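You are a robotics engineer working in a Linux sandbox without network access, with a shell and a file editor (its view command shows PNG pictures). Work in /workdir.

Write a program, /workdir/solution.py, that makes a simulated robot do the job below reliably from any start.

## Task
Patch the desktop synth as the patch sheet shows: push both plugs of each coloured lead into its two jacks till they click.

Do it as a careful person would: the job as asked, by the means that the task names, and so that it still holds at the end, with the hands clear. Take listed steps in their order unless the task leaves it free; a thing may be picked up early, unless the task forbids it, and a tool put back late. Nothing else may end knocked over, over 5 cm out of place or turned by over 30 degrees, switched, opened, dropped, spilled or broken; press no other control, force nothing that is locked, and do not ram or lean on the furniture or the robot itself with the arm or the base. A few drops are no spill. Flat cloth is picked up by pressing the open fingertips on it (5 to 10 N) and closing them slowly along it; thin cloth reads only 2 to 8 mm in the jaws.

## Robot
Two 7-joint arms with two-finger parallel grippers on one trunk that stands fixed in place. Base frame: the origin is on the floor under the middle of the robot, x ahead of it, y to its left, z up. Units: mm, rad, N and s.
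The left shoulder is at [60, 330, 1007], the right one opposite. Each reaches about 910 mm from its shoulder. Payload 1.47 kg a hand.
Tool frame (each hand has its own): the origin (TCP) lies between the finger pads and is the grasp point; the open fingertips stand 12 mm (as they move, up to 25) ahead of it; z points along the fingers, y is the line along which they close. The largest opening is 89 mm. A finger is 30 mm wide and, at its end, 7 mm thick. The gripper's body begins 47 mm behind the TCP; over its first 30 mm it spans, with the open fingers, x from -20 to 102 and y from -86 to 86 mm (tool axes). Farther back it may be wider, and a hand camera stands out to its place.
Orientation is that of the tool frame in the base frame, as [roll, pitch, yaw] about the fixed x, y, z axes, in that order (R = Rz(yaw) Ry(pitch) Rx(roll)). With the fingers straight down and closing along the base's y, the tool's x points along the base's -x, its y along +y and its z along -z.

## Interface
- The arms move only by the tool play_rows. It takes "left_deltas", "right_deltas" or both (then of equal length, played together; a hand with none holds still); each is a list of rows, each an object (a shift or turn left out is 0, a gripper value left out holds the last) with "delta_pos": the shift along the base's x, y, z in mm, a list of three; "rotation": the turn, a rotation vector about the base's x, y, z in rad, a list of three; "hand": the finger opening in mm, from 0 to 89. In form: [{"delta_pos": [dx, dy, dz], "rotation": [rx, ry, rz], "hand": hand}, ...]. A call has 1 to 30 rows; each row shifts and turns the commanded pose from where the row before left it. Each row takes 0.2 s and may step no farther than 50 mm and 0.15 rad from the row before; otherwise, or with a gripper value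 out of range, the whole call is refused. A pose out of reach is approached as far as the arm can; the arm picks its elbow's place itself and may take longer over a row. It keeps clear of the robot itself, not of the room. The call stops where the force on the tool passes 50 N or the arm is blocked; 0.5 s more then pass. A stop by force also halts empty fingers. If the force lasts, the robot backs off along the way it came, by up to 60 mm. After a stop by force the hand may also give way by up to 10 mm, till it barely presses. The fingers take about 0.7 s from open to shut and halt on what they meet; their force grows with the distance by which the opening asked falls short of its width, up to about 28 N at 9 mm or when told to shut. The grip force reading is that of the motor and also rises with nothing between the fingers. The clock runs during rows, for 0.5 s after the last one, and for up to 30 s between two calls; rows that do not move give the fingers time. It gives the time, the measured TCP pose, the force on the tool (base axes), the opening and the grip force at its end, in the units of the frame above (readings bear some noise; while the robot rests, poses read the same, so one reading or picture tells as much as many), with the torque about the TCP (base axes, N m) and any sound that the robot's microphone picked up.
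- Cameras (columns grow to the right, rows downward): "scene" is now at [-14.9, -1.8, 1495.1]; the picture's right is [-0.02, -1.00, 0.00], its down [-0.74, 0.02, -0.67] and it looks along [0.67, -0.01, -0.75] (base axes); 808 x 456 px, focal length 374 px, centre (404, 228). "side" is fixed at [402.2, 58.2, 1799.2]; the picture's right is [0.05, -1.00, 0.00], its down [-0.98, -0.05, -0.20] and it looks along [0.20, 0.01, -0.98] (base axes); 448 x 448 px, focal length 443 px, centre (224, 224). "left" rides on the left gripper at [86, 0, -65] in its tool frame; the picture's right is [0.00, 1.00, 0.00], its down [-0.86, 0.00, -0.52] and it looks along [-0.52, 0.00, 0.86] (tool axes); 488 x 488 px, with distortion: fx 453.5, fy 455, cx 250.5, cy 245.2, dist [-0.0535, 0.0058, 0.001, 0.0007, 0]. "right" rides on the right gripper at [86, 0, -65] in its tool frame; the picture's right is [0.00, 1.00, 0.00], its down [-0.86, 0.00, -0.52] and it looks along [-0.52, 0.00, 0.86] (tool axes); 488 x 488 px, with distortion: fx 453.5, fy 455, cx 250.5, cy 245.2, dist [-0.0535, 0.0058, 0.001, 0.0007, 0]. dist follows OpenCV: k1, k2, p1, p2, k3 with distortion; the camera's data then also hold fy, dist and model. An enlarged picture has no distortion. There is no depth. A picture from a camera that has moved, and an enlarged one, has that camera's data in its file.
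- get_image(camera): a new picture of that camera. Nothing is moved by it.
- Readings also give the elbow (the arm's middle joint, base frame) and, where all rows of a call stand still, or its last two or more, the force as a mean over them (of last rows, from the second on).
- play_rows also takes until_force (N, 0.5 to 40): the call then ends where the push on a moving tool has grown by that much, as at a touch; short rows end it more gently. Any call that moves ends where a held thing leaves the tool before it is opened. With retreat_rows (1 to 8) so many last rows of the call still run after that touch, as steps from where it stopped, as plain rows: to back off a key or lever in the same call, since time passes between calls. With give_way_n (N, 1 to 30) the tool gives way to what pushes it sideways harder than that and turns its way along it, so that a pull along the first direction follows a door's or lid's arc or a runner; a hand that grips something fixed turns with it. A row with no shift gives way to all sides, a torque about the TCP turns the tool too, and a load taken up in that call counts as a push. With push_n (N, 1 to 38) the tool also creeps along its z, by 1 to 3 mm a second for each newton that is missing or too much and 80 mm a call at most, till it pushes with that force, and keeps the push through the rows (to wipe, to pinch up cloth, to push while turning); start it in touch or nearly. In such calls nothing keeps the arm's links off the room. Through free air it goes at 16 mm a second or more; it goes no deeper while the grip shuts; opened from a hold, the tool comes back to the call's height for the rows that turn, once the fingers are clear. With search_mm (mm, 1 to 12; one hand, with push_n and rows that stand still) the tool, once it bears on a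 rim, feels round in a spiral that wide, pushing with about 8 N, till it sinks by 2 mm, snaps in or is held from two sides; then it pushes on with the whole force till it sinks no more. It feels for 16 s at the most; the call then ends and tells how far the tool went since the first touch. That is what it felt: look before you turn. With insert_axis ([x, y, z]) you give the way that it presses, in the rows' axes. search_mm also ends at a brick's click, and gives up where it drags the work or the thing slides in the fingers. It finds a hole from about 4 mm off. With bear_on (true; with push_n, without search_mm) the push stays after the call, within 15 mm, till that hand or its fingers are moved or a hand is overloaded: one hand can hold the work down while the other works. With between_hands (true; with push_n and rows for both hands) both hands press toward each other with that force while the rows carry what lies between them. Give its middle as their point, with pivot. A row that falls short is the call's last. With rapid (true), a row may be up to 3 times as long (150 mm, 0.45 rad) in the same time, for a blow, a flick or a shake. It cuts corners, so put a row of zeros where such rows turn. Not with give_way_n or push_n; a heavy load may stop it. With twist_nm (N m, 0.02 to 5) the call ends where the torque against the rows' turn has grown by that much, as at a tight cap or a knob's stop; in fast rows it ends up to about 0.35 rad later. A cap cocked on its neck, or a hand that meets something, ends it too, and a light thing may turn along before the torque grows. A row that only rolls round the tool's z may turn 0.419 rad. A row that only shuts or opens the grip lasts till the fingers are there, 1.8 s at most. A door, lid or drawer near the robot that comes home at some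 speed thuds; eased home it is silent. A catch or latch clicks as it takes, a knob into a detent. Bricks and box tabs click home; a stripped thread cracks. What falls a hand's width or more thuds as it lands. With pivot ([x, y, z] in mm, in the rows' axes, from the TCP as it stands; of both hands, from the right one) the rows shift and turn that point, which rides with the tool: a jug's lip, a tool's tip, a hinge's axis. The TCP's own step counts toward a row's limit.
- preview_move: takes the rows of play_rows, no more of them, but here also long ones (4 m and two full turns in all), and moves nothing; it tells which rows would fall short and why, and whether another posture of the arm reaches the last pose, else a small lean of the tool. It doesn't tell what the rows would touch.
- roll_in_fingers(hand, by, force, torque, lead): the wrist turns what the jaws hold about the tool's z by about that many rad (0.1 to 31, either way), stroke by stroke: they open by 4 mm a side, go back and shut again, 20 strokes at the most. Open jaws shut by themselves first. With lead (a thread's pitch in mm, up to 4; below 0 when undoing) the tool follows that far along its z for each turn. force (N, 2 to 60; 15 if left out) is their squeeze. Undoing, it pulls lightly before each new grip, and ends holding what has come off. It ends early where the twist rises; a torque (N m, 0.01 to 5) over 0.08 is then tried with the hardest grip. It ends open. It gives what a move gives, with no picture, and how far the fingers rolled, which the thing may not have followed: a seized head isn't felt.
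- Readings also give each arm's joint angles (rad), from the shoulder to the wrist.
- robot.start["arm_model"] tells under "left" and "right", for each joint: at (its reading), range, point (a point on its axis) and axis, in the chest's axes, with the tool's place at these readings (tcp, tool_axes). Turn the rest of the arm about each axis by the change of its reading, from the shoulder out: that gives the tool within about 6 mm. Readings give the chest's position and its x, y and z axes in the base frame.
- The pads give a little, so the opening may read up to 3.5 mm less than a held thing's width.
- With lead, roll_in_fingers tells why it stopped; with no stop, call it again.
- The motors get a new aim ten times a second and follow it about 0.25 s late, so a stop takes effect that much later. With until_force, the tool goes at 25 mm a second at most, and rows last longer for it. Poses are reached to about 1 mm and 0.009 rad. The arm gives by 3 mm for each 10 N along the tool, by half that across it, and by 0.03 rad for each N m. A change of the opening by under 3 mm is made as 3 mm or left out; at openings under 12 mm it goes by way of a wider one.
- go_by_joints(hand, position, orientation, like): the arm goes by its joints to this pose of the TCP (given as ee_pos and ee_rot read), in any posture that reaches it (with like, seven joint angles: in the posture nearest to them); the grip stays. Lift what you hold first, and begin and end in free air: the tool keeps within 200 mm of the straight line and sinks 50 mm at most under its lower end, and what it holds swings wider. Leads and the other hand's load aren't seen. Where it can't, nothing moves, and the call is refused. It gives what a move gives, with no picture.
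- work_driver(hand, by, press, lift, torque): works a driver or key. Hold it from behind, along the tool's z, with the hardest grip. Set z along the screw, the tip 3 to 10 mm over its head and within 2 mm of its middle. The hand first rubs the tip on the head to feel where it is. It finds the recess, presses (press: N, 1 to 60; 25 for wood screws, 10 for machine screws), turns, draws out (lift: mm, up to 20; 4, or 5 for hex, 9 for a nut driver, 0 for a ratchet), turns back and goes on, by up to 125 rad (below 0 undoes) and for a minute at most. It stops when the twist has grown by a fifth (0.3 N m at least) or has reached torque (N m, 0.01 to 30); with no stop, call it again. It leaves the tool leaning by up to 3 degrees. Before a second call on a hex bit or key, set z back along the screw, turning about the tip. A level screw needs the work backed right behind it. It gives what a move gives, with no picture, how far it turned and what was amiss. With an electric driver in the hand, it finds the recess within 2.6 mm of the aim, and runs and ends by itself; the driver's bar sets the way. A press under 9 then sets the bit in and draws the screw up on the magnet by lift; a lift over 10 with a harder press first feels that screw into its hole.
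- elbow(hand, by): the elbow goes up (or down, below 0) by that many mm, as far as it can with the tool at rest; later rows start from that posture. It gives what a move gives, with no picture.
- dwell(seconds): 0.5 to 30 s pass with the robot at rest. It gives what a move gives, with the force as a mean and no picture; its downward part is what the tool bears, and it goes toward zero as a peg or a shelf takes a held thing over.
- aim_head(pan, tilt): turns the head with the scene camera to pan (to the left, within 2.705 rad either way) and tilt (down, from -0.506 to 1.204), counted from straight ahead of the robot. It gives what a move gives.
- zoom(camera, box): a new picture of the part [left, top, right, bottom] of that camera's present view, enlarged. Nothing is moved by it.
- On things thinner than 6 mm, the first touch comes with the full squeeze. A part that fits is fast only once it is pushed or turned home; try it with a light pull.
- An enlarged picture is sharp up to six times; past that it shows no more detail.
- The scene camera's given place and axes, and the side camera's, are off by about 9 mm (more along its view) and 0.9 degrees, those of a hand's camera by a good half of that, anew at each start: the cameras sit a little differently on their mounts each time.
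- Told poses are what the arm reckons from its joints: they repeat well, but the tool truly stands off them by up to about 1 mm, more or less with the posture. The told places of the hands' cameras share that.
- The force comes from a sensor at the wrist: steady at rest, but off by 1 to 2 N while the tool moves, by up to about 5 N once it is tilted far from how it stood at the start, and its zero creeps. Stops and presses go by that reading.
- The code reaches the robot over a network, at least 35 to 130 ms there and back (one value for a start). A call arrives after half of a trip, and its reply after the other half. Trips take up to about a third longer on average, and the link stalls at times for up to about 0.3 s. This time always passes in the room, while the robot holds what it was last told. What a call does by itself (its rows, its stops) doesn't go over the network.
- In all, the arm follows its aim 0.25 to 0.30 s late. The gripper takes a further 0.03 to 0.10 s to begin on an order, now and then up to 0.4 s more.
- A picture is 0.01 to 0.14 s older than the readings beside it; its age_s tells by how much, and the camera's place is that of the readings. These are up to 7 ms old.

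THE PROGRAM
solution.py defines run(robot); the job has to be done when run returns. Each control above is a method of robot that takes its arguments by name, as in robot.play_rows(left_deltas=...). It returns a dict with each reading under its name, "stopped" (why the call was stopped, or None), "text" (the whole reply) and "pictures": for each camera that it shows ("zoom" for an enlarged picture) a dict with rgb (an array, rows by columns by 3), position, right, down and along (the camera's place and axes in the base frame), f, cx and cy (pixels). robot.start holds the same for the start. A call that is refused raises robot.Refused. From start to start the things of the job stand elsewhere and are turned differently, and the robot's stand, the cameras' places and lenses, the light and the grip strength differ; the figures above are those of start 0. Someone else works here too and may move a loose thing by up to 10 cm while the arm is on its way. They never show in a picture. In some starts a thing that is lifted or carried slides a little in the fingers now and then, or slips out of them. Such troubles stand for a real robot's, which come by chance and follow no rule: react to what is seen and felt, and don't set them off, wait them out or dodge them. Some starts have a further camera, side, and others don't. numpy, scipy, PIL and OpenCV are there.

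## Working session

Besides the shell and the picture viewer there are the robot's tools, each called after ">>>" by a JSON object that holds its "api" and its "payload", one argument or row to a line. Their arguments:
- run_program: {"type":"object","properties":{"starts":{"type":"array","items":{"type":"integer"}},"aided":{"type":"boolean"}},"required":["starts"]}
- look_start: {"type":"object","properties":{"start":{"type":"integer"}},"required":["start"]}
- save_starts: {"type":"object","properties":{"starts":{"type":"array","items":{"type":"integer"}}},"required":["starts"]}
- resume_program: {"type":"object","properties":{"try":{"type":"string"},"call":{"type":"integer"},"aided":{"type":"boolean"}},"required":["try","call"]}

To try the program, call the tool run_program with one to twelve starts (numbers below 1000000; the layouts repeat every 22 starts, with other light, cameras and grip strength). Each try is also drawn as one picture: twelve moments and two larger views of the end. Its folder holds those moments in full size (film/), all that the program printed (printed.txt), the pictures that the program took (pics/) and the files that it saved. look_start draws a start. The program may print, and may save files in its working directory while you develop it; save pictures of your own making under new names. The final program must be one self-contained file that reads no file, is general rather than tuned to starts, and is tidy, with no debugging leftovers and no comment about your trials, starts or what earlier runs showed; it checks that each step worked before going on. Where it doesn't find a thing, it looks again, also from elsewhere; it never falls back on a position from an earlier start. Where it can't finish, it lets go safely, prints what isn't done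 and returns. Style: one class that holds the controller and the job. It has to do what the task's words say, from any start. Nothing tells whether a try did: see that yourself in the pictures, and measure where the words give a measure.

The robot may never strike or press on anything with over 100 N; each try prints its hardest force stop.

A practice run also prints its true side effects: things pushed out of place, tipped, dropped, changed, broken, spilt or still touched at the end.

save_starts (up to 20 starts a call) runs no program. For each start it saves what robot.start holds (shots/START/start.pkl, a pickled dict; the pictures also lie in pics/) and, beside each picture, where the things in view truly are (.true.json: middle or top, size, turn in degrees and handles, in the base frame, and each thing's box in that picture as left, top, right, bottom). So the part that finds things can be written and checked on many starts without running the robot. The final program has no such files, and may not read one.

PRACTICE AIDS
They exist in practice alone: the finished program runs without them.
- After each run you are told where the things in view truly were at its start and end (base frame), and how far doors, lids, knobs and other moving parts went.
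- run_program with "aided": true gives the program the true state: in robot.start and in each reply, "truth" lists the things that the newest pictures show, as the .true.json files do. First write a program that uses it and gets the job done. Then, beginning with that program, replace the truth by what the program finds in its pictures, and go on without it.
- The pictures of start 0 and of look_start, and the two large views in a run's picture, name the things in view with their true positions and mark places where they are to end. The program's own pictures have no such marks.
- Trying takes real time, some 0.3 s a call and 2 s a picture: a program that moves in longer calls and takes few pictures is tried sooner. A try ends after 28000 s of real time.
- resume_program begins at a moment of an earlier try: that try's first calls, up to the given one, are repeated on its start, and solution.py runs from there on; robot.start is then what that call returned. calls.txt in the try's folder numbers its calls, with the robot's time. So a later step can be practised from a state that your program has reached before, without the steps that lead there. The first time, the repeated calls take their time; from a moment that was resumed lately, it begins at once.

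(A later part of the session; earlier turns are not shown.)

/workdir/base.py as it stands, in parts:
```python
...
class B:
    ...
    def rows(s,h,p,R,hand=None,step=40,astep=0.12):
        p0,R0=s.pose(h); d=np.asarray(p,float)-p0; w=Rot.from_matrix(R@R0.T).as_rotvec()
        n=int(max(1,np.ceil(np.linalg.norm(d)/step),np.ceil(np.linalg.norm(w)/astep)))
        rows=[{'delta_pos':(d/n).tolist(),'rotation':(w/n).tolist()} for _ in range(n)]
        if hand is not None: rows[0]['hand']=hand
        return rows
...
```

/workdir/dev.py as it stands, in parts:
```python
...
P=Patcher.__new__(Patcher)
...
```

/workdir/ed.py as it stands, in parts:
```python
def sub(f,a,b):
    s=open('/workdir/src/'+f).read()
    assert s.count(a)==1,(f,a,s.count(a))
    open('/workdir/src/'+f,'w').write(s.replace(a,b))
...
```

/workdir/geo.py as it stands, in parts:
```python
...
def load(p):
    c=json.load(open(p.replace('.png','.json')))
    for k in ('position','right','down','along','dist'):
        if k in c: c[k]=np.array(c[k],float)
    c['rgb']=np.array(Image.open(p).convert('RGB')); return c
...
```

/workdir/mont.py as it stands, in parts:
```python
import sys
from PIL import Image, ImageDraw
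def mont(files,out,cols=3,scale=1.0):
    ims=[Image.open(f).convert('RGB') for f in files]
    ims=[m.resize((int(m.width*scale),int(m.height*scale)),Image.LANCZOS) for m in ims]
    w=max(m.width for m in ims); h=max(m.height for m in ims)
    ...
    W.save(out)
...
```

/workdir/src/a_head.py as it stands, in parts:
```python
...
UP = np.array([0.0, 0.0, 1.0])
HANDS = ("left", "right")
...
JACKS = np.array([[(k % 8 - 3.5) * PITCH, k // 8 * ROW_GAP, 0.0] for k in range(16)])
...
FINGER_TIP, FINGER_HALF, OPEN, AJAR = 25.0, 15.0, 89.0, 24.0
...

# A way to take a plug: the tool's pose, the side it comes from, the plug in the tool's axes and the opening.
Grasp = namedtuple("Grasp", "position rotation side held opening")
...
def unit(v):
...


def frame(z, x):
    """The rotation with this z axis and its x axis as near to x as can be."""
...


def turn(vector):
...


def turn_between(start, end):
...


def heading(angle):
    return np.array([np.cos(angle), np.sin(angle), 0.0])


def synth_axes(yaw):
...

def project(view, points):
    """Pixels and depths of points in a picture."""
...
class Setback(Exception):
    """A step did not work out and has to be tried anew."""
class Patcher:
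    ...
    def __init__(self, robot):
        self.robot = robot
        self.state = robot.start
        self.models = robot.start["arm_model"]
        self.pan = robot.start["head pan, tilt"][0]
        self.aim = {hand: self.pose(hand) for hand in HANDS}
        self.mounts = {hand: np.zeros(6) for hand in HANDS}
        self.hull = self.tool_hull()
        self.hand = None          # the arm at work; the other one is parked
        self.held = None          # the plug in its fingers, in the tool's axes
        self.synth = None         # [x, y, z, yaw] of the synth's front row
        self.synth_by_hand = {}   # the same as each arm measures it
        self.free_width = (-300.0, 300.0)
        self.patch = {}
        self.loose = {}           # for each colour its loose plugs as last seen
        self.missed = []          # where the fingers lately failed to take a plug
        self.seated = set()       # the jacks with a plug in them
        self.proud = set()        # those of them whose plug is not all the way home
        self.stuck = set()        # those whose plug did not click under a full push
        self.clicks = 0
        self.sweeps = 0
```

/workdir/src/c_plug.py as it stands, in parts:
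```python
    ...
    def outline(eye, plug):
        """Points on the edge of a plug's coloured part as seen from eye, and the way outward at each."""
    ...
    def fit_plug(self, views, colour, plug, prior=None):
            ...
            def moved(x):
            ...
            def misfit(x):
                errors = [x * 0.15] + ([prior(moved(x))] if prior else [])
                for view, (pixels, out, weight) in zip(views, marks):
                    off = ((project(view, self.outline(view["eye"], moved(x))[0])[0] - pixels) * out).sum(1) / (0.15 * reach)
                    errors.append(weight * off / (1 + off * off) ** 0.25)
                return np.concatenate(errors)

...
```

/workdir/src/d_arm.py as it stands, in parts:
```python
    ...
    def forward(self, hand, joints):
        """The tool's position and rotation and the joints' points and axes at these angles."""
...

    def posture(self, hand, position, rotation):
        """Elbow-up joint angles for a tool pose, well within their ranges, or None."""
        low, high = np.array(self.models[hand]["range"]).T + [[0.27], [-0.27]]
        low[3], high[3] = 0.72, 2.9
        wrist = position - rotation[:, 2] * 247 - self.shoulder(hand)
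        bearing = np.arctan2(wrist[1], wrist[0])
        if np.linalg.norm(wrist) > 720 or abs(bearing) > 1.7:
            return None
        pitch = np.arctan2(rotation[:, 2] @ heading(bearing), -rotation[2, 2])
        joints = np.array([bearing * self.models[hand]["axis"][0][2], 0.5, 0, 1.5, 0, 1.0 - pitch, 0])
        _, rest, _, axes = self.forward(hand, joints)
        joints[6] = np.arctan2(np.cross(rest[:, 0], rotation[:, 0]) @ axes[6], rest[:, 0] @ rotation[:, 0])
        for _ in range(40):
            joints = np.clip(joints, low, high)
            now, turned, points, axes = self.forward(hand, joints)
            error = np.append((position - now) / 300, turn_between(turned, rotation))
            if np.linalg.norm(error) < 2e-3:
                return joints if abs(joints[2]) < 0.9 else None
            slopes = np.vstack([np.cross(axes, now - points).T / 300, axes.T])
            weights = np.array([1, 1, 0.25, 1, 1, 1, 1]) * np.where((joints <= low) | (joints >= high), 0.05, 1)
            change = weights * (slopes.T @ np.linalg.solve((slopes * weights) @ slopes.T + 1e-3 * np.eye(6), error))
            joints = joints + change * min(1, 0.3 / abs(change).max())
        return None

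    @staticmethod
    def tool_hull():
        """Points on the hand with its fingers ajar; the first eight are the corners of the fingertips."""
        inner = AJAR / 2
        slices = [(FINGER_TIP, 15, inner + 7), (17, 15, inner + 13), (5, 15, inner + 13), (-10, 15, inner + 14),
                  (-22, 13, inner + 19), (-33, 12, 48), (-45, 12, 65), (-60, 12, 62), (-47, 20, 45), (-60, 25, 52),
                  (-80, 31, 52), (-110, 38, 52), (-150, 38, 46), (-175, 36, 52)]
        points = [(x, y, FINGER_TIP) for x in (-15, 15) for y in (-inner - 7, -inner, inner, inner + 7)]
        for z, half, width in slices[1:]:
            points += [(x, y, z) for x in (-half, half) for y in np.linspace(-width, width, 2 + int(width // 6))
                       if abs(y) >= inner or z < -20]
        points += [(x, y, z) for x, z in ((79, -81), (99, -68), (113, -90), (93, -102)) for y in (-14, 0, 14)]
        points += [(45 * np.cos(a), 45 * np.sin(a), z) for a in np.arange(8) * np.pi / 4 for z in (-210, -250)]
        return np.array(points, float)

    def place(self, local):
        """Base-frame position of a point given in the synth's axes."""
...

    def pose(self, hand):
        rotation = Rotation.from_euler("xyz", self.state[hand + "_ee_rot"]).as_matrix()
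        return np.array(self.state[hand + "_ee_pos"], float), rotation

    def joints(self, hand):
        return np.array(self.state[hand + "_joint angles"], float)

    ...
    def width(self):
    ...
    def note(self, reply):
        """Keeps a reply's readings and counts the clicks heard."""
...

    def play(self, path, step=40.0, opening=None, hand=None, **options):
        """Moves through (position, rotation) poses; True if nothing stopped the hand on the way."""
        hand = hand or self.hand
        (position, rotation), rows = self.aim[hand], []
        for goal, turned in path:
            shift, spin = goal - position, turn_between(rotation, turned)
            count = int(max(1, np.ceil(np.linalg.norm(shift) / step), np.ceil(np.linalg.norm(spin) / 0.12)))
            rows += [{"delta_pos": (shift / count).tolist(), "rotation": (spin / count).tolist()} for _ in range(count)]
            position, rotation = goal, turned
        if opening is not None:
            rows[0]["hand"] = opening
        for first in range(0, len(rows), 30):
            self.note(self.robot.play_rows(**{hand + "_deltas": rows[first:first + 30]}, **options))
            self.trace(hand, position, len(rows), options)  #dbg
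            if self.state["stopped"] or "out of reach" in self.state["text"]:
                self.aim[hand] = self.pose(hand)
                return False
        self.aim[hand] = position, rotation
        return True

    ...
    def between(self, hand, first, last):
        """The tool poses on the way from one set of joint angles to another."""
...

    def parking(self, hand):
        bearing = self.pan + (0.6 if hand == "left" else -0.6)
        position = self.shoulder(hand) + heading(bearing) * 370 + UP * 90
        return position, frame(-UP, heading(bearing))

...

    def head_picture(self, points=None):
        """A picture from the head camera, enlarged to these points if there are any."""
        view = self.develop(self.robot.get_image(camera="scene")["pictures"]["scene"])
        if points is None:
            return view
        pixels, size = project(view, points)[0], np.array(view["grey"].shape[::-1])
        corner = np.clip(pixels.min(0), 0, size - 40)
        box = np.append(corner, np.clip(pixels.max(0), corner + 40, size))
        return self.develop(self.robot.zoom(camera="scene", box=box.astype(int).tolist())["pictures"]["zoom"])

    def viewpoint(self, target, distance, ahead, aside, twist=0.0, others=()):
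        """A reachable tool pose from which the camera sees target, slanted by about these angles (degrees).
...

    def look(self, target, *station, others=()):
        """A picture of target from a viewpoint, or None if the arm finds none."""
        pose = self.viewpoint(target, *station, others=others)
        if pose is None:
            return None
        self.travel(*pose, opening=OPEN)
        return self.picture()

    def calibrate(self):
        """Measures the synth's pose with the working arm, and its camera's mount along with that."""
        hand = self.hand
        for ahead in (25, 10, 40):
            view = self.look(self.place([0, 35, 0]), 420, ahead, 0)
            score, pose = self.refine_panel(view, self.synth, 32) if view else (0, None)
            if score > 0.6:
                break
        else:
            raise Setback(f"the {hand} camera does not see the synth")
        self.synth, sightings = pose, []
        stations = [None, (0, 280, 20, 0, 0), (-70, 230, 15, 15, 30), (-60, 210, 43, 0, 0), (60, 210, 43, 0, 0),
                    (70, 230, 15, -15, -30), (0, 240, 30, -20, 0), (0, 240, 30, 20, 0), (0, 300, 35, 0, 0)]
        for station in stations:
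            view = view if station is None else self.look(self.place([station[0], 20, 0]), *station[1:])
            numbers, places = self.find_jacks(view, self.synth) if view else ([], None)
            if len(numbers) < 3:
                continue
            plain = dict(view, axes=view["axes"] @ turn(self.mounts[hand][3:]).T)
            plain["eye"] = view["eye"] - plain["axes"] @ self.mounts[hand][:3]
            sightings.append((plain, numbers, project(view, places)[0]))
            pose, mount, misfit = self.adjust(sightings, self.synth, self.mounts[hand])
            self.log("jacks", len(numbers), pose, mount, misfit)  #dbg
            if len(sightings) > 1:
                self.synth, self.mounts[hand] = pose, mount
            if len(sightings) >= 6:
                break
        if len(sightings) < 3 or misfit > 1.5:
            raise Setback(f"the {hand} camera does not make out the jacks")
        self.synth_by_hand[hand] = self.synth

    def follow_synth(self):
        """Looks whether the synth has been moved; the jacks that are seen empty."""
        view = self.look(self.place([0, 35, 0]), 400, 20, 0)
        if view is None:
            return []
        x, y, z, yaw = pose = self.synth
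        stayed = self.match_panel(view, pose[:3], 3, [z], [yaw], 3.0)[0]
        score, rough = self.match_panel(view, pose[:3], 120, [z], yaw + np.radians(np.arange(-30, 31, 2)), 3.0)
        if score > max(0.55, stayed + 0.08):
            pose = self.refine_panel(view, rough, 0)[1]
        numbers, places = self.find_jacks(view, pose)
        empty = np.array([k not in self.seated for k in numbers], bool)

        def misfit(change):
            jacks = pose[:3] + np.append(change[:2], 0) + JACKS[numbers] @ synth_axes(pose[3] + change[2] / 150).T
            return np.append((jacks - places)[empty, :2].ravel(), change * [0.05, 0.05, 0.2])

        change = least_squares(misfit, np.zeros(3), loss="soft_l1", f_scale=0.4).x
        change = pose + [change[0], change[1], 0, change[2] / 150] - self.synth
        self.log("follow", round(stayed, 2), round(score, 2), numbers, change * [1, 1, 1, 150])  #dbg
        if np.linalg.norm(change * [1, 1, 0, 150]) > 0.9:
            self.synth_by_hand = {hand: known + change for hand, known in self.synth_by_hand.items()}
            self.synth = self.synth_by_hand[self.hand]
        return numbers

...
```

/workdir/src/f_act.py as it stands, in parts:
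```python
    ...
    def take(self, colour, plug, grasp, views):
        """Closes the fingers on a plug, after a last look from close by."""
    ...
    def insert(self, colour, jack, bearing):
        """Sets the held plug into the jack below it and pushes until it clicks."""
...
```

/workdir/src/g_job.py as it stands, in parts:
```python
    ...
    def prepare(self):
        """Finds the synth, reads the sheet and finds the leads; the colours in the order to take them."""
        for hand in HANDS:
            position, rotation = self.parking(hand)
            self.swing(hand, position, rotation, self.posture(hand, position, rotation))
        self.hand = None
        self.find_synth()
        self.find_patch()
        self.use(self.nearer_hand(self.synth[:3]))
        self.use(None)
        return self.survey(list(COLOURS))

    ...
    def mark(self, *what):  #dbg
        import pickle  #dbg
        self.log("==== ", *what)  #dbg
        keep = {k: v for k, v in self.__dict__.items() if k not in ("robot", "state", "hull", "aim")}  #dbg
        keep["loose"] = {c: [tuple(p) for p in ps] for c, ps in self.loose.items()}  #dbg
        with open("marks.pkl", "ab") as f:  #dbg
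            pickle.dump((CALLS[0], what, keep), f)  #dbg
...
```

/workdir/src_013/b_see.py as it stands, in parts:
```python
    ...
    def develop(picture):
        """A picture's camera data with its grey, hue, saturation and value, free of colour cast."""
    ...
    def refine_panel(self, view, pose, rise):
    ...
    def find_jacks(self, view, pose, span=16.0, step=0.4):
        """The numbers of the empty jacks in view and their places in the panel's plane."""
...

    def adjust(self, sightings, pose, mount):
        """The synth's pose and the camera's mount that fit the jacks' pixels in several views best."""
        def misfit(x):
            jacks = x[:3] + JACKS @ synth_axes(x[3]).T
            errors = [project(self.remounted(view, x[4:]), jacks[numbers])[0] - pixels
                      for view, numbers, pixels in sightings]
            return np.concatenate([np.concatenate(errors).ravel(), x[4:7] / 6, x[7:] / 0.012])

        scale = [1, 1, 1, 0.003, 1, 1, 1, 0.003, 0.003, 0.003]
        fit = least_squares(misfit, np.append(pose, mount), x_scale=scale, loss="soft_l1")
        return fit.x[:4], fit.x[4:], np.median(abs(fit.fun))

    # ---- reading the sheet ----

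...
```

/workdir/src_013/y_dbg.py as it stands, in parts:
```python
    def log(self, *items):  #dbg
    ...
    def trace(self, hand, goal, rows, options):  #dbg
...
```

```bash
cd /workdir && cat cal.py rs.py dev.py s.sh z.sh; ls runs | tail -20; nproc; free -g | head -2
```

```text
exec(open('/workdir/dev.py').read())
import re,os
np.set_printoptions(precision=2,suppress=True,linewidth=190)
def marks(d):
    f=open(d+'/marks.pkl','rb'); out=[]
    while True:
        try: out.append(pickle.load(f))
        except EOFError: return out
def shots(d):
    """(call, kind, hand, q, file) of hand pictures"""
    calls=[l.split() for l in open(d+'/calls.txt') if l[0].isdigit()]
    pics=sorted(glob.glob(d+'/pics/*.png'),key=lambda f:int(os.path.basename(f).split('_')[0]))
    pics=[f for f in pics if not os.path.basename(f).startswith('000')]
    nums=[int(c[0]) for c in calls if c[3] in('get_image','zoom')]
    assert len(nums)==len(pics),(len(nums),len(pics))
    q={}; qs={}; kinds={}
    for l in open(d+'/log.txt'):
        m=re.search(r'#(\d+) +(?:\.|NOTE) ([lr]) .* q \[(.*?)\]',l)
        if m: qs[int(m[1])]=(m[2],np.array([float(x) for x in m[3].split()])); continue
        m=re.search(r'#(\d+) (\w+)',l)
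        if m: kinds.setdefault(int(m[1]),m[2])
    out=[]
    for n,f in zip(nums,pics):
        h=f.split('_')[-1][:-4]
        if h in HANDS:
            k=max(k for k in qs if k<n and qs[k][0]==h[0])
            out.append((n,kinds.get(n),h,qs[k][1],f))
    return out
if __name__=='__main__':
  data={}
  for s in (2,3,4,5,7,8,9,14):
    d=f'runs/021_start{s}'; mk=marks(d); m=mk[-1][2]
    p=Patcher.__new__(Patcher); p.__dict__.update(m); p.state={'chest position':[0,0,1007.1]}
    sh=shots(d)
    for h in HANDS:
        first=next(x[2] for x in mk if h in x[2]['synth_by_hand'])
        pose=first['synth_by_hand'][h]; mount=m['mounts'][h]
        ss=[]
        for n,kind,hh,q,f in sh:
            if hh==h and kind=='jacks':
                v=lv(f); vm=P.remounted(v,mount); nums,places=p.find_jacks(vm,pose)
                _,_,pts,ax=p.forward(h,q)
                ss.append(({k:v[k] for k in('eye','axes','f','fy','cx','cy','dist')},nums,project(vm,places)[0],pts,ax,q))
        data[s,h]=(ss,pose,mount)
  pickle.dump(data,open('cal.pkl','wb'))
exec(open('/workdir/cal.py').read().split("if __name__")[0])
def restore(d,call):
    mk=[m for m in marks(d) if m[0]<=call][-1]
    p=Patcher.__new__(Patcher); p.__dict__.update(mk[2]); p.state={'chest position':[0,0,1007.1]}; p.hull=p.tool_hull()
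    p.loose={c:[Plug(*x) for x in v] for c,v in p.loose.items()}
    return p
def setq(p,h,q):
    p.hand=h; p.synth=p.synth_by_hand[h]; p.state[h+'_joint angles']=np.array(q); p.aim={h:p.forward(h,np.array(q))[:2]}
def show(p,pose):
    for lift in (0,40,80,130,190):
        end=p.within_reach(pose[0]+UP*lift,pose[1]); j=p.posture(p.hand,end,pose[1])
        if j is None: print(lift,None); continue
        ps=p.between(p.hand,p.joints(p.hand),j); r=[p.room(*x,cords=True) for x in ps]; k=int(np.argmin(r))
        pts=ps[k][0]+p.hull@ps[k][1].T; c=p.clearances(pts,True)
        print(lift,j,round(min(r)),k,len(r),p.local(pts[c.argmin()]),p.hull[c.argmin()],p.free_width)
if __name__=='__main__':
    p=restore('runs/021_start3',1082); setq(p,'left',[1.46,0.51,-0.71,2.42,0.85,-0.75,-0.34])
    t=p.place([-84,25,15]); oth=[]
    for a in ((42,0),(35,25),(35,-25)):
        q=p.viewpoint(t,200,*a,others=oth); oth.append({'axes':q[1]@CAMERA_AXES}); print(a,p.local(q[0]),q[1][:,2],p.posture('left',*q))
    show(p,q); setq(p,'left',[-0.55,-0.22,-0.03,1.51,0,1.85,0]); show(p,q)
    print('start8'); p=restore('runs/021_start8',86); setq(p,'right',[1.71,1.31,-1.71,2.76,-0.21,-1.08,1.29]); show(p,p.viewpoint(p.place([0,35,0]),400,20,0)); show(p,p.parking('right'))
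import pickle,time,sys,glob,json
from PIL import Image
import geo
exec(''.join(open('/workdir/src/'+f).read() for f in sorted(__import__('os').listdir('/workdir/src')) if f.endswith('.py')))
np.set_printoptions(precision=2,suppress=True,linewidth=170)
P=Patcher.__new__(Patcher)
def lv(f,mount=None):
    v=P.develop(geo.load(f)); return v if mount is None else P.remounted(v,mount)
def draw(v,plugs,g=0.6):
    im=np.ascontiguousarray((255*(np.asarray(v['rgb'])/255.)**g).astype(np.uint8))
    for pl in plugs:
        for q in project(v,P.outline(v['eye'],pl)[0])[0]: cv2.circle(im,tuple(np.rint(q).astype(int).tolist()),1,(255,255,255),-1)
        cv2.circle(im,tuple(np.rint(project(v,pl.shoulder+30*pl.axis)[0]).astype(int).tolist()),2,(255,0,0),-1)
    return im
#!/bin/bash
# condensed log of a try
grep -v '   \.' $1/log.txt | grep -v " jacks \| survey \| press \| carry room\| close \| touch \|heard: snap\| patch " | sed 's/array//g; s/  */ /g' | cut -c1-${2:-170}
#!/bin/bash
# montage of the last zoom of each given try
f=""; for d in "$@"; do f="$f $(ls $d/pics/*_zoom.png | sort -V | tail -1)"; done
python3 /workdir/mont.py /workdir/v/a.png ${COLS:-2} ${SC:-0.9} $f
013_start1
013_start14
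013_start2
013_start3
013_start9
014_start3
015_start3
016_start3
017_start3
018_start3
019_start3
020_start3
021_start14
021_start2
021_start3
021_start4
021_start5
021_start7
021_start8
021_start9
2
               total        used        free      shared  buff/cache   available
Mem:               3           0           3           0           0           3
```

```bash
cd /workdir && ls -t /tmp/*.py 2>/dev/null | head; cat t.py | head -120
```

```text
/tmp/edit4.py
/tmp/edit3.py
/tmp/edit2.py
/tmp/edit1.py
import re,glob
for s in (2,3,4,5,7,8,14):
    out=[]
    for l in open(f'runs/021_start{s}/log.txt'):
        if '====' in l: jack=l.split()[-1]; pe=0
        m=re.search(r' grip (\S+) \[(.*?)\] (\S+) (\S+)',l)
        if m and 'top' not in l: sl=-float(m[3]); ct=float(m[4])
        m=re.search(r'(?:\.|NOTE) ([lr]) .* q \[(.*?)\]',l)
        if m: h=m[1]; q=[float(x) for x in m[2].split()]
        if ' hover ' in l: out.append([jack,h,sl,ct,q,[],0,None])
        if ' gauge ' in l: out[-1][5].append(float(l.split()[-1]))
        if ' peck ' in l: out[-1][6]+=1; out[-1][7]=l.split()[3:5]
    print(s,' | '.join('%s%s %.0f/%.0f J2=%.1f J6=%.1f g%.1f p%d%s'%(h,j,sl,ct,q[1],q[5],min(g),n,'' if n==1 else '(%s,%s)'%tuple(e)) for j,h,sl,ct,q,g,n,e in out if int(j)<8))
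    print('   ',' | '.join('%s%s %.0f/%.0f g%.1f p%d%s'%(h,j,sl,ct,min(g),n,'' if n==1 else '(%s,%s)'%tuple(e)) for j,h,sl,ct,q,g,n,e in out if int(j)>=8))
```

```bash
cd /workdir && for s in 2 3 4 5 7 8 9 14; do echo "== $s"; grep -h "SETBACK\|REFUSED\|via parking" runs/021_start$s/log.txt | cut -c1-130; done; ls shots | tr '\n' ' '; ls shots/4 shots/4/pics; cat shots/4/pics/*scene*.true.json | head -c 900
```

```text
== 2
  419.4 #266 SETBACK purple 7 the plug is no longer where it was
 1081.2 #695 SETBACK red 8 the fingers did not close on the plug alone
 1434.7 #906 via parking 9.18
 1442.6 #909 via parking 8.49
== 3
  517.6 #318 via parking -8.67
  520.3 #319 SETBACK red 8 there is no free way for the arm
  823.5 #506 SETBACK yellow 1 the fingers met something above the plug
 1204.9 #790 SETBACK orange 0 the fingers met something above the plug
 1660.4 #1082 via parking 8.17
 1673.5 #1090 via parking 7.42
 1686.7 #1098 via parking 8.37
 1699.7 #1106 via parking 8.13
== 4
  174.3 #109 via parking -0.61
  184.4 #113 SETBACK purple 13 the plug is no longer where it was
  206.5 #129 SETBACK purple 13 the plug is no longer where it was
  225.6 #144 SETBACK purple 13 the plug is no longer where it was
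  445.4 #306 SETBACK purple 13 the pin did not find the hole
  488.8 #324 SETBACK green 5 the plug is no longer where it was
 1053.6 #670 REFUSED [ 0.24  0.24  0.03  2.08 -0.61  0.13  0.68] [-0.58 -0.36  0.    2.03  0.    1.47  0.  ] it found no way there
 1483.0 #930 SETBACK pink 6 the plug is no longer where it was
 1499.2 #942 SETBACK pink 6 the plug is no longer where it was
 1519.4 #957 SETBACK pink 6 the plug is no longer where it was
 1547.4 #975 SETBACK pink 6 the plug lies where the fingers cannot take it
 1579.1 #995 via parking 7.51
 1701.1 #1073 SETBACK purple 13 the plug did not click
 1709.9 #1082 via parking -11.54
 1719.2 #1086 SETBACK purple 13 the plug is not seen in its jack
 1742.1 #1101 SETBACK purple 13 the lead caught on something
 1744.3 #1104 SETBACK in recover the lead caught on something
 1746.1 #1105 SETBACK in recover the lead caught on something
 1895.9 #1203 SETBACK pink 6 the plug lies where the fingers cannot take it
 1926.3 #1221 SETBACK pink 6 the plug lies where the fingers cannot take it
 1954.4 #1239 SETBACK pink 6 the plug lies where the fingers cannot take it
 1984.3 #1257 SETBACK pink 6 the plug lies where the fingers cannot take it
 2013.1 #1277 via parking 7.44
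 2047.6 #1296 SETBACK pink 6 the plug lies where the fingers cannot take it
 2076.9 #1314 SETBACK pink 6 the plug lies where the fingers cannot take it
 2106.7 #1331 SETBACK pink 6 the plug lies where the fingers cannot take it
 2128.6 #1345 SETBACK pink 6 the plug is no longer where it was
 2161.6 #1368 via parking 7.5
 2195.7 #1385 SETBACK pink 6 the plug lies where the fingers cannot take it
 2227.3 #1404 SETBACK pink 6 the plug lies where the fingers cannot take it
 2256.2 #1422 SETBACK pink 6 the plug lies where the fingers cannot take it
 2284.9 #1440 SETBACK pink 6 the plug lies where the fingers cannot take it
 2314.4 #1460 via parking 7.28
== 5
 1414.0 #913 SETBACK blue 14 the pin did not find the hole
== 7
 1436.6 #894 SETBACK pink 15 the plug is no longer where it was
 1640.9 #1014 SETBACK pink 15 the plug did not click
 1655.7 #1027 via parking -1.01
 1695.3 #1053 SETBACK pink 15 the plug does not come out
 1722.2 #1075 via parking -1.87
 1776.5 #1112 via parking 5.73
== 8
  135.9 #86 via parking -8.55
  135.9 #86 SETBACK purple 13 there is no free way for the arm
  275.3 #172 SETBACK green 5 the plug is no longer where it was
  296.6 #184 SETBACK green 5 the plug is no longer where it was
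  316.1 #196 SETBACK green 5 the plug is no longer where it was
 1567.3 #988 via parking 4.26
 1579.1 #996 via parking 4.88
 1595.5 #1007 via parking 7.74
== 9
  289.8 #183 via parking 8.15
  390.9 #247 SETBACK green 5 the fingers met something above the plug
  407.7 #260 SETBACK green 5 the plug is no longer where it was
  803.1 #509 SETBACK pink 15 the plug lies where the fingers cannot take it
  839.7 #532 SETBACK pink 15 the plug lies where the fingers cannot take it
  874.6 #555 SETBACK pink 15 the plug lies where the fingers cannot take it
  910.9 #578 SETBACK pink 15 the plug lies where the fingers cannot take it
== 14
  638.2 #386 via parking 7.48
 1070.6 #658 SETBACK pink 15 the plug did not click
 1079.3 #667 via parking -1.26
 1601.4 #1014 via parking 9.56
0 1 10 11 12 13 14 15 16 17 18 19 2 20 21 3 4 5 6 7 8 9 shots/4:
pics
start.pkl

shots/4/pics:
000_left.json
000_left.png
000_left.true.json
000_right.json
000_right.png
000_right.true.json
000_scene.json
000_scene.png
000_scene.true.json
000_side.json
000_side.png
000_side.true.json
{"time_s": 0.0, "things": [{"name": "red patch lead", "centre": [730.0, -240.0, 733.0], "corners": [[679.0, -209.0, 737.0], [672.0, -253.0, 737.0], [766.0, -264.0, 732.0], [772.0, -234.0, 732.0]], "top_z": 737.0, "box": [465, 204, 481, 226]}, {"name": "red patch plug", "centre": [646.0, -204.0, 737.0], "size": [14.0, 14.0, 70.0], "yaw": -52.0, "tilt": 90, "foot_top_z": [730.0, 744.0], "box": [464, 224, 468, 242]}, {"name": "red patch plug", "centre": [639.0, -248.0, 737.0], "size": [14.0, 14.0, 70.0], "yaw": 61.0, "tilt": 90, "foot_top_z": [730.0, 744.0], "box": [478, 226, 482, 244]}, {"name": "orange patch lead", "centre": [699.0, 384.0, 733.0], "corners": [[735.0, 409.0, 732.0], [640.0, 391.0, 737.0], [652.0, 348.0, 737.0], [746.0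, 383.0, 732.0]], "top_z": 737.0, "box": [273, 212, 289, 235]}, {"name": "orange patch plug", "centre": [608.0, 381.0, 737.0], "size": [14.0, 14.0, 70.0], "ya
```

```bash
cd /workdir && cp -r src src_021 && cat > /tmp/edit5.py <<'EOF'
import sys; sys.path.insert(0,'/workdir')
from ed import *
sub('a_head.py','''        self.aim = {hand: self.pose(hand) for hand in HANDS}
        self.mounts = {hand: np.zeros(6) for hand in HANDS}
''','''        self.faults = {hand: np.zeros(len(FAULT_SIZES)) for hand in HANDS}
        self.orders = {hand: self.reading(hand) for hand in HANDS}
''')
sub('a_head.py','''# A way to take a plug:''','''# How far off a hand camera usually sits (shift, turn) and the readings of joints 2 to 6 are.
FAULT_SIZES = np.repeat([3.0, 0.008, 0.0025], [3, 3, 5])

# A way to take a plug:''')
between('b_see.py','''    @staticmethod
    def remounted''','''    @staticmethod
    def mask''','''    @staticmethod
    def sag(chain, faults):
        """The turn and shift from where an arm reckons its hand to where it is; chain is the joints' points and axes."""
        points, axes = chain
        spins = faults[6:, None] * axes[1:6]
        return turn(spins.sum(0)), np.cross(points[1:6], spins).sum(0)

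    def corrected(self, view, faults):
        """A hand camera's view with the camera where these faults of its mount and its arm put it."""
        eye, axes, chain = view["told"]
        rotation, shift = self.sag(chain, faults)
        return dict(view, eye=rotation @ (eye + axes @ faults[:3]) + shift, axes=rotation @ axes @ turn(faults[3:6]))

''')
between('b_see.py','''    def adjust(''','''    # ---- reading the sheet''','''    def adjust(self, sightings, pose, faults):
        """The synth's pose and the faults that fit the jacks' pixels in several views best, and the usual misfit."""
        def offsets(x):
            jacks = x[:3] + JACKS @ synth_axes(x[3]).T
            return np.concatenate([project(self.corrected(view, x[4:]), jacks[numbers])[0] - pixels
                                   for view, numbers, pixels in sightings]).ravel()

        def misfit(x):
            return np.append(softened(offsets(x) / 0.2), x[4:] / FAULT_SIZES)

        x = least_squares(misfit, np.append(pose, faults), x_scale=np.append([3, 3, 3, 0.01], FAULT_SIZES)).x
        return x[:4], x[4:], np.median(abs(offsets(x)))

''')
sub('a_head.py','''def heading(angle):''','''def softened(errors):
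    """Errors with the large ones scaled down, so that strays do not sway a fit."""
    return errors / (1 + errors * errors) ** 0.25


def heading(angle):''')
sub('c_plug.py','''                    off = ((project(view, self.outline(view["eye"], moved(x))[0])[0] - pixels) * out).sum(1) / (0.15 * reach)
                    errors.append(weight * off / (1 + off * off) ** 0.25)
''','''                    off = project(view, self.outline(view["eye"], moved(x))[0])[0] - pixels
                    errors.append(weight * softened((off * out).sum(1) / (0.15 * reach)))
''')
between('d_arm.py','''    def pose(self, hand):''','''    def joints(self''','''    def reading(self, hand):
        rotation = Rotation.from_euler("xyz", self.state[hand + "_ee_rot"]).as_matrix()
        return np.array(self.state[hand + "_ee_pos"], float), rotation

    def actual(self, hand, position, rotation):
        """Where the hand truly is when the arm, in about its present posture, reckons it at this pose."""
        spin, shift = self.sag(self.forward(hand, self.joints(hand))[2:], self.faults[hand])
        return spin @ position + shift, spin @ rotation

    def reckoned(self, hand, joints, position, rotation):
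        """The pose to ask of the arm, at about these angles, for the hand to get to this true pose."""
        spin, shift = self.sag(self.forward(hand, joints)[2:], self.faults[hand])
        return (position - shift) @ spin, spin.T @ rotation

    def pose(self):
        """Where the working hand is."""
        return self.actual(self.hand, *self.reading(self.hand))

    def aim(self):
        """Where the working hand has been sent."""
        return self.actual(self.hand, *self.orders[self.hand])

''')
EOF
python3 /tmp/edit5.py; grep -n "self.aim\|self.pose(\|hand=hand\|mounts" src/*.py | cut -c1-170
```

```text
src/d_arm.py:154:        (position, rotation), rows = self.aim[hand], []
src/d_arm.py:166:                self.aim[hand] = self.pose(hand)
src/d_arm.py:168:        self.aim[hand] = position, rotation
src/d_arm.py:172:        return self.play([(position, self.aim[self.hand][1] if rotation is None else rotation)], **options)
src/d_arm.py:175:        return self.move(self.aim[self.hand][0] + offset, **options)
src/d_arm.py:189:            self.note(self.robot.go_by_joints(hand=hand, position=position.tolist(), orientation=orientation,
src/d_arm.py:198:            self.play(self.between(hand, self.joints(hand), joints)[1:-1] + [(position, rotation)], hand=hand)
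src/d_arm.py:199:        if self.state["stopped"] or np.linalg.norm(self.pose(hand)[0] - position) > 8:
src/d_arm.py:200:            self.aim[hand] = self.pose(hand)
src/d_arm.py:202:        self.aim[hand] = position, rotation
src/d_arm.py:229:            here, turned = self.aim[self.hand]
src/d_arm.py:269:        return self.remounted(self.develop(picture), self.mounts[self.hand])
src/d_arm.py:327:            plain = dict(view, axes=view["axes"] @ turn(self.mounts[hand][3:]).T)
src/d_arm.py:328:            plain["eye"] = view["eye"] - plain["axes"] @ self.mounts[hand][:3]
src/d_arm.py:330:            pose, mount, misfit = self.adjust(sightings, self.synth, self.mounts[hand])
src/d_arm.py:333:                self.synth, self.mounts[hand] = pose, mount
src/f_act.py:37:        short = (self.pose(self.hand)[0] - position) @ grasp.side
src/f_act.py:43:        position, rotation = self.pose(self.hand)
src/f_act.py:62:        position, rotation = self.pose(self.hand)
src/f_act.py:77:        position, turned = self.aim[hand]
src/f_act.py:263:        position, rotation = self.aim[self.hand]
src/f_act.py:265:        lean = turn_between(self.pose(self.hand)[1], upright)
src/f_act.py:272:        upright, clicks = self.aim[self.hand][1], self.clicks
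src/f_act.py:280:        self.move(*self.pose(self.hand), step=6)
src/f_act.py:319:        position, rotation = self.aim[self.hand]
src/f_act.py:325:            self.log("leave stopped", self.pose(self.hand)[0] - position, self.force())  #dbg
src/f_act.py:326:            here = self.pose(self.hand)[0]
src/f_act.py:347:            position, rotation = self.pose(self.hand)
src/g_job.py:115:        self.let_go(UP * 15 - self.aim[self.hand][1][:, 2] * 50)
src/y_dbg.py:9:        self.log("  NOTE" if odd else "   .", hand[0], rows, options, "off", self.pose(hand)[0] - goal, "F", self.state[hand + "_wrist_force"], "q", self.j
```

```bash
cd /workdir && cat > /tmp/edit6.py <<'EOF'
import sys,re; sys.path.insert(0,'/workdir')
from ed import *
between('d_arm.py','''    def play(self''','''    def parking(self''','''    def play(self, path, step=40.0, opening=None, **options):
        """Moves through (position, rotation) poses; True if nothing stopped the hand on the way."""
        hand = self.hand
        (position, rotation), rows = self.orders[hand], []
        for pose in path:
            goal, turned = self.reckoned(hand, self.joints(hand), *pose)
            shift, spin = goal - position, turn_between(rotation, turned)
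            count = int(max(1, np.ceil(np.linalg.norm(shift) / step), np.ceil(np.linalg.norm(spin) / 0.12)))
            rows += [{"delta_pos": (shift / count).tolist(), "rotation": (spin / count).tolist()} for _ in range(count)]
            position, rotation = goal, turned
        if opening is not None:
            rows[0]["hand"] = opening
        for first in range(0, len(rows), 30):
            self.note(self.robot.play_rows(**{hand + "_deltas": rows[first:first + 30]}, **options))
            self.trace(hand, position, len(rows), options)  #dbg
            if self.state["stopped"] or "out of reach" in self.state["text"]:
                self.orders[hand] = self.reading(hand)
                return False
        self.orders[hand] = position, rotation
        return True

    def move(self, position, rotation=None, **options):
        return self.play([(position, self.aim()[1] if rotation is None else rotation)], **options)

    def shift(self, offset, **options):
        return self.move(self.aim()[0] + offset, **options)

    def grip(self, opening):
        self.note(self.robot.play_rows(**{self.hand + "_deltas": [{"hand": opening}]}))

    def between(self, first, last):
        """The tool poses on the way from one set of joint angles to another."""
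        count = 3 + int(abs(last - first).max() / 0.15)
        return [self.forward(self.hand, first + (last - first) * t)[:2] for t in np.linspace(0, 1, count)]

    def stop_at(self, joints):
        return Stop(*self.forward(self.hand, joints)[:2], joints)

    def swing(self, stop, splits=2):
        """Goes to a stop by the joints; where that is refused, in halves, or at last by rows along the same way."""
        hand = self.hand
        position, rotation = self.reckoned(hand, stop.joints, stop.position, stop.rotation)
        orientation = Rotation.from_matrix(rotation).as_euler("xyz").tolist()
        try:
            self.note(self.robot.go_by_joints(hand=hand, position=position.tolist(), orientation=orientation,
                                              like=stop.joints.tolist()))
            self.orders[hand] = position, rotation
            self.trace(hand, position, 0, "joints")  #dbg
        except self.robot.Refused:
            self.log("REFUSED", self.joints(hand), stop.joints)  #dbg
            if splits:
                self.swing(self.stop_at((self.joints(hand) + stop.joints) / 2), splits - 1)
                self.swing(stop, splits - 1)
            else:
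                self.play(self.between(self.joints(hand), stop.joints)[1:-1] + [stop[:2]])
        if self.state["stopped"] or np.linalg.norm(self.pose()[0] - stop.position) > 8:
            self.orders[hand] = self.reading(hand)
            raise Setback(f"the {hand} arm was stopped on its way")

    def within_reach(self, position, rotation):
        """The position, drawn toward the shoulder or away from it as far as the arm needs."""
        inward = unit((self.shoulder(self.hand) - position) * [1, 1, 0])
        for back in (0, 10, 20, 35, 50, 70, -20, -40, -70):
            if self.posture(self.hand, position + inward * back, rotation) is not None:
                return position + inward * back
        return position

    def routes(self, position, rotation):
        """Lists of stops that lead to a pose or to above it: the direct ones first, then those with a detour."""
        ends = []
        for lift in (0, 40, 80, 130, 190):
            end = self.within_reach(position + UP * lift, rotation)
            joints = self.posture(self.hand, end, rotation)
            if joints is not None:
                ends.append(Stop(end, rotation, joints))
                yield ends[-1:]
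        low, high = self.ranges(self.hand)
        for end in ends:
            for shoulder, elbow, wrist in itertools.product((-0.35, 0), (0, -0.35, 0.35), (0, -0.35, 0.35)):
                bent = (self.joints(self.hand) + end.joints) / 2 + [0, shoulder, 0, elbow, 0, wrist, 0]
                yield [self.stop_at(np.clip(bent, low, high)), end]
            yield [self.parking(), end]

    def way(self, position, rotation):
        """The first route from here to a pose that leaves ample room, or else the roomiest: (room, stops)."""
        here, best = self.joints(self.hand), (-np.inf, [])
        ample = min(25, self.room(*self.stop_at(here)[:2], cords=True) - 3)
        for stops in self.routes(position, rotation):
            postures = [here] + [stop.joints for stop in stops]
            room = min(self.room(*pose, cords=True) for leg in zip(postures, postures[1:]) for pose in self.between(*leg))
            best = max(best, (room, stops), key=lambda route: route[0])
            if room > ample:
                break
        return best

    def travel(self, position, rotation, opening=None):
        """Takes the empty hand to a pose in free air, over whatever lies between."""
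        room, stops = self.way(position, rotation)
        for _ in range(4):
            here, turned = self.aim()
            higher = self.within_reach(here + UP * 45, turned)
            if room > (12 if self.room(here, turned, cords=True) > 35 else 25) or self.posture(self.hand, higher, turned) is None:
                break
            self.move(higher)
            room, stops = self.way(position, rotation)
        if room < 25 or len(stops) > 1: self.log("detour", room, len(stops))  #dbg
        if room < -5:
            raise Setback("there is no free way for the arm")
        for stop in stops:
            self.swing(stop)
        if (opening is not None and abs(opening - self.width()) > 3) or np.linalg.norm(stops[-1].position - position) > 1:
            if not self.play([(position, rotation)] * 3, opening=opening):
                raise Setback("the hand was stopped on its way down")

''')
between('d_arm.py','''    def parking(self''','''    def head_picture(''','''    def parking(self):
        """Where the working arm is out of the way and out of the head camera's sight."""
        bearing = self.pan + (0.6 if self.hand == "left" else -0.6)
        position, rotation = self.shoulder(self.hand) + heading(bearing) * 370 + UP * 90, frame(-UP, heading(bearing))
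        return Stop(position, rotation, self.posture(self.hand, position, rotation))

    def use(self, hand):
        """Makes this the arm at work (None for neither) and parks the other one."""
        if self.hand not in (None, hand):
            self.travel(*self.parking()[:2])
        self.hand = hand
        if hand is not None:
            if hand not in self.synth_by_hand:
                self.calibrate()
            self.synth = self.synth_by_hand[hand]

    # ---- looking ----

    def picture(self):
        """A picture from the working hand's camera."""
        view = self.develop(self.robot.get_image(camera=self.hand)["pictures"][self.hand])
        view["told"] = view["eye"], view["axes"], self.forward(self.hand, self.joints(self.hand))[2:]
        return self.corrected(view, self.faults[self.hand])

''')
between('d_arm.py','''    def look(self''','''    def follow_synth(''','''    def look(self, target, *station, others=()):
        """A picture of target from a viewpoint, or None if the arm gets to none."""
        pose = self.viewpoint(target, *station, others=others)
        if pose is None:
            return None
        try:
            self.travel(*pose, opening=OPEN)
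        except Setback:
            self.log("SETBACK in look")  #dbg
            return None
        return self.picture()

    def calibrate(self):
        """Measures the synth's pose with the working arm, and the faults of that arm and its camera along with it."""
        hand = self.hand
        for ahead in (25, 10, 40):
            view = self.look(self.place([0, 35, 0]), 420, ahead, 0)
            score, pose = self.refine_panel(view, self.synth, 32) if view else (0, None)
            if score > 0.6:
                break
        else:
            raise Setback(f"the {hand} camera does not see the synth")
        self.synth, sightings, misfit = pose, [], np.inf
        stations = [None, (0, 280, 20, 0, 0), (-70, 230, 15, 15, 30), (-60, 210, 43, 0, 0), (60, 210, 43, 0, 0),
                    (70, 230, 15, -15, -30), (0, 240, 30, -20, 0), (0, 240, 30, 20, 0)]
        for station in stations:
            view = view if station is None else self.look(self.place([station[0], 20, 0]), *station[1:])
            numbers, places = self.find_jacks(view, self.synth) if view else ([], None)
            empty = [k for k, jack in enumerate(numbers) if jack not in self.seated]
            if len(empty) >= 3:
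                sightings.append((view, np.take(numbers, empty), project(view, places[empty])[0]))
                if len(sightings) > 1:
                    self.synth, self.faults[hand], misfit = self.adjust(sightings, self.synth, self.faults[hand])
                self.log("jacks", len(numbers), self.synth, self.faults[hand] / FAULT_SIZES, misfit)  #dbg
        if len(sightings) < 3 or misfit > 1.5:
            raise Setback(f"the {hand} camera does not make out the jacks")
        self.synth_by_hand[hand] = self.synth

''')
sub('d_arm.py','''    def posture(self, hand, position, rotation):
        """Elbow-up joint angles for a tool pose, well within their ranges, or None."""
        low, high = np.array(self.models[hand]["range"]).T + [[0.27], [-0.27]]
        low[3], high[3] = 0.72, 2.9
''','''    def ranges(self, hand):
        """The least and greatest joint angles to use: well within the limits, with the elbow bent."""
        low, high = np.array(self.models[hand]["range"]).T + [[0.27], [-0.27]]
        low[3], high[3] = 0.72, 2.9
        return low, high

    def posture(self, hand, position, rotation):
        """Elbow-up joint angles for a tool pose, or None."""
        low, high = self.ranges(hand)
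''')
sub('a_head.py','''# A way to take a plug:''','''# A stop on the arm's way: the tool's pose and the joint angles for it.
Stop = namedtuple("Stop", "position rotation joints")

# A way to take a plug:''')
for f in ('f_act.py','g_job.py'):
    s=open('/workdir/src/'+f).read()
    s=s.replace('self.pose(self.hand)','self.pose()').replace('self.aim[self.hand]','self.aim()').replace('self.aim[hand]','self.aim()')
    open('/workdir/src/'+f,'w').write(s)
sub('y_dbg.py','self.pose(hand)[0] - goal','self.reading(hand)[0] - goal')
sub('g_job.py','''        for hand in HANDS:
            position, rotation = self.parking(hand)
            self.swing(hand, position, rotation, self.posture(hand, position, rotation))
''','''        for self.hand in HANDS:
            self.swing(self.parking())
''')
sub('g_job.py','"hull", "aim")','"hull", "orders")')
EOF
python3 /tmp/edit6.py && ./build.sh && cat > /tmp/c2.py <<'EOF'
exec(open('/workdir/cal.py').read().split("if __name__")[0])
data=pickle.load(open('/workdir/cal.pkl','rb'))
out={}
for (s,h),(ss,pose,mount) in data.items():
    S=[(dict(v,told=(v['eye'],v['axes'],(pts,ax))),nums,pix) for v,nums,pix,pts,ax,q in ss if len(nums)>=3]
    t=time.time(); po,fa,mis=P.adjust(S,pose,np.zeros(11))
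    out[s,h]=(po,fa)
    print(s,h,len(S),pose,po,fa/FAULT_SIZES,round(mis,3),round(time.time()-t,1))
pickle.dump(out,open('/workdir/cal2.pkl','wb'))
EOF
python3 /tmp/c2.py
```

```text
2 left 6 [676.58  17.66 789.35   0.08] [675.95  17.75 788.07   0.08] [ 1.34 -1.73  0.33  0.26 -0.57 -0.67  0.52  0.11  0.45 -0.11 -0.32] 0.087 0.1
2 right 6 [678.23  17.24 787.51   0.08] [678.24  18.18 787.36   0.08] [ 0.51 -0.58 -0.65 -1.54  0.21 -0.02  0.64  0.48 -1.1  -0.04  0.43] 0.051 0.1
3 left 6 [668.33  13.77 789.18   0.03] [667.13  12.67 787.75   0.03] [-0.68  1.67  0.89 -0.95 -0.85  0.08  0.69  0.87 -0.22 -0.17  0.15] 0.099 0.1
3 right 6 [669.53  14.81 788.61   0.03] [669.68  15.32 789.19   0.03] [-0.35 -1.22  1.07 -0.3  -0.94 -0.24 -0.09  0.15 -0.43  0.31  0.26] 0.109 0.1
4 left 6 [671.67  23.95 789.46  -0.03] [671.02  24.01 788.43  -0.03] [-0.4   0.89 -0.86  0.04  0.    0.17  0.36  0.16 -0.08 -0.05  0.19] 0.051 0.1
4 right 6 [673.71  27.51 792.91  -0.03] [672.24  26.71 789.79  -0.03] [-1.18 -0.66  0.25  0.43  0.71 -0.55  1.42  0.41 -1.28 -0.57  1.23] 0.075 0.1
5 left 6 [655.41  18.87 789.62   0.06] [655.66  19.57 788.54   0.06] [ 0.23 -1.55  0.88 -0.18  1.55  0.85  0.69 -0.28 -0.42 -0.31  0.04] 0.086 0.1
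5 right 6 [656.17  17.64 789.15   0.06] [656.57  19.49 790.26   0.06] [-1.12 -0.06 -0.4  -0.74  0.6  -0.62  0.21  0.73 -1.04  0.01  0.23] 0.13 0.2
7 left 6 [ 651.9  -119.44  789.34   -0.04] [ 652.57 -120.24  790.6    -0.04] [-0.13 -1.5   2.24  0.16  0.59 -0.73 -0.04  0.18 -0.62 -0.08  0.13] 0.062 0.2
7 right 6 [ 650.3  -121.16  788.53   -0.05] [ 651.07 -120.02  787.98   -0.04] [ 0.53 -0.23  0.97  0.5   0.9   2.9   1.37  0.28 -0.49  0.41 -0.7 ] 0.057 0.1
8 left 6 [655.72 -82.25 791.32  -0.06] [649.58 -84.04 784.94  -0.07] [ 0.32  0.55 -0.54  0.42  2.   -0.64  1.18  1.71  1.76  1.23  0.02] 0.1 0.2
8 right 6 [655.47 -80.51 788.04  -0.06] [655.66 -80.67 787.94  -0.07] [ 1.03  0.31 -4.73 -0.01  1.09  0.19  0.18 -0.07  0.2  -0.28 -0.32] 0.063 0.1
9 left 6 [554.07 363.   788.78   0.83] [553.51 361.57 788.24   0.83] [ 1.31 -1.04 -0.94  0.09 -0.87 -0.07  0.1   1.09  0.52  0.04 -0.19] 0.034 0.1
9 right 6 [550.87 364.12 787.1    0.84] [551.2  363.77 786.49   0.84] [ 2.78 -0.15 -2.6  -0.39  0.21  0.82  0.   -0.18  1.11 -0.62 -0.97] 0.064 0.1
14 left 6 [656.34   7.79 789.26  -0.03] [656.5    8.7  788.92  -0.02] [-0.47  0.21 -3.22  0.91 -0.21 -1.26  0.06 -0.36 -0.24 -0.13  0.29] 0.064 0.1
14 right 6 [659.19  12.13 791.01  -0.02] [660.54  11.81 790.32  -0.02] [ 0.48 -1.46  0.42 -0.21  0.42 -0.11  1.36 -0.2  -1.73 -0.72  0.28] 0.09 0.1
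```

```bash
cd /workdir && cat > /tmp/c3.py <<'EOF'
exec(open('/workdir/cal.py').read().split("if __name__")[0])
data=pickle.load(open('/workdir/cal.pkl','rb'))
def truth(s):
    t=json.load(open(f'/workdir/shots/{s}/pics/000_scene.true.json'))['things']
    return [x for x in t if 'lead' not in x['name'] and 'plug' not in x['name']]
print(truth(8))
ss,pose,mount=data[8,'left']
S=[(dict(v,told=(v['eye'],v['axes'],(pts,ax))),nums,pix) for v,nums,pix,pts,ax,q in ss if len(nums)>=3]
po,fa,mis=P.adjust(S,pose,np.zeros(11))
for (v,n,pix),x in zip(S,ss):
    j=po[:3]+JACKS@synth_axes(po[3]).T
    e=project(P.corrected(v,fa),j[n])[0]-pix
    print(x[5],n,e.mean(0),abs(e).max(0))
EOF
python3 /tmp/c3.py
```

```text
[]
[ 0.58 -0.09  0.01  2.38  0.05 -0.13 -0.05] [0, 1, 2, 3, 4, 5, 6, 8, 9, 10, 11, 12, 14, 15] [-0.09 -0.01] [0.3 0.2]
[ 0.58  0.31  0.01  2.2   0.05 -0.26 -0.04] [1, 2, 3, 4, 5, 6, 8, 9, 10, 11, 12, 14, 15] [ 0.18 -0.02] [0.27 0.15]
[ 1.    0.56 -0.28  1.71 -0.99  0.72  1.48] [0, 1, 2, 3, 4, 8, 9, 10, 11, 12] [-0.01  0.06] [0.13 0.5 ]
[ 0.52  0.59  0.    2.3  -0.01 -0.83  0.  ] [1, 2, 3, 4, 5, 8, 9, 10, 11, 12, 14] [ 0.04 -0.03] [0.16 0.26]
[ 0.65  0.69  0.01  2.06  0.   -0.7  -0.  ] [3, 4, 5, 6, 11, 12, 14, 15] [-0.61  0.11] [0.99 0.46]
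[ 0.08  0.75  0.42  1.55  1.15  0.67 -1.74] [3, 4, 5, 11, 12, 14] [0.02 0.13] [0.19 0.65]
```

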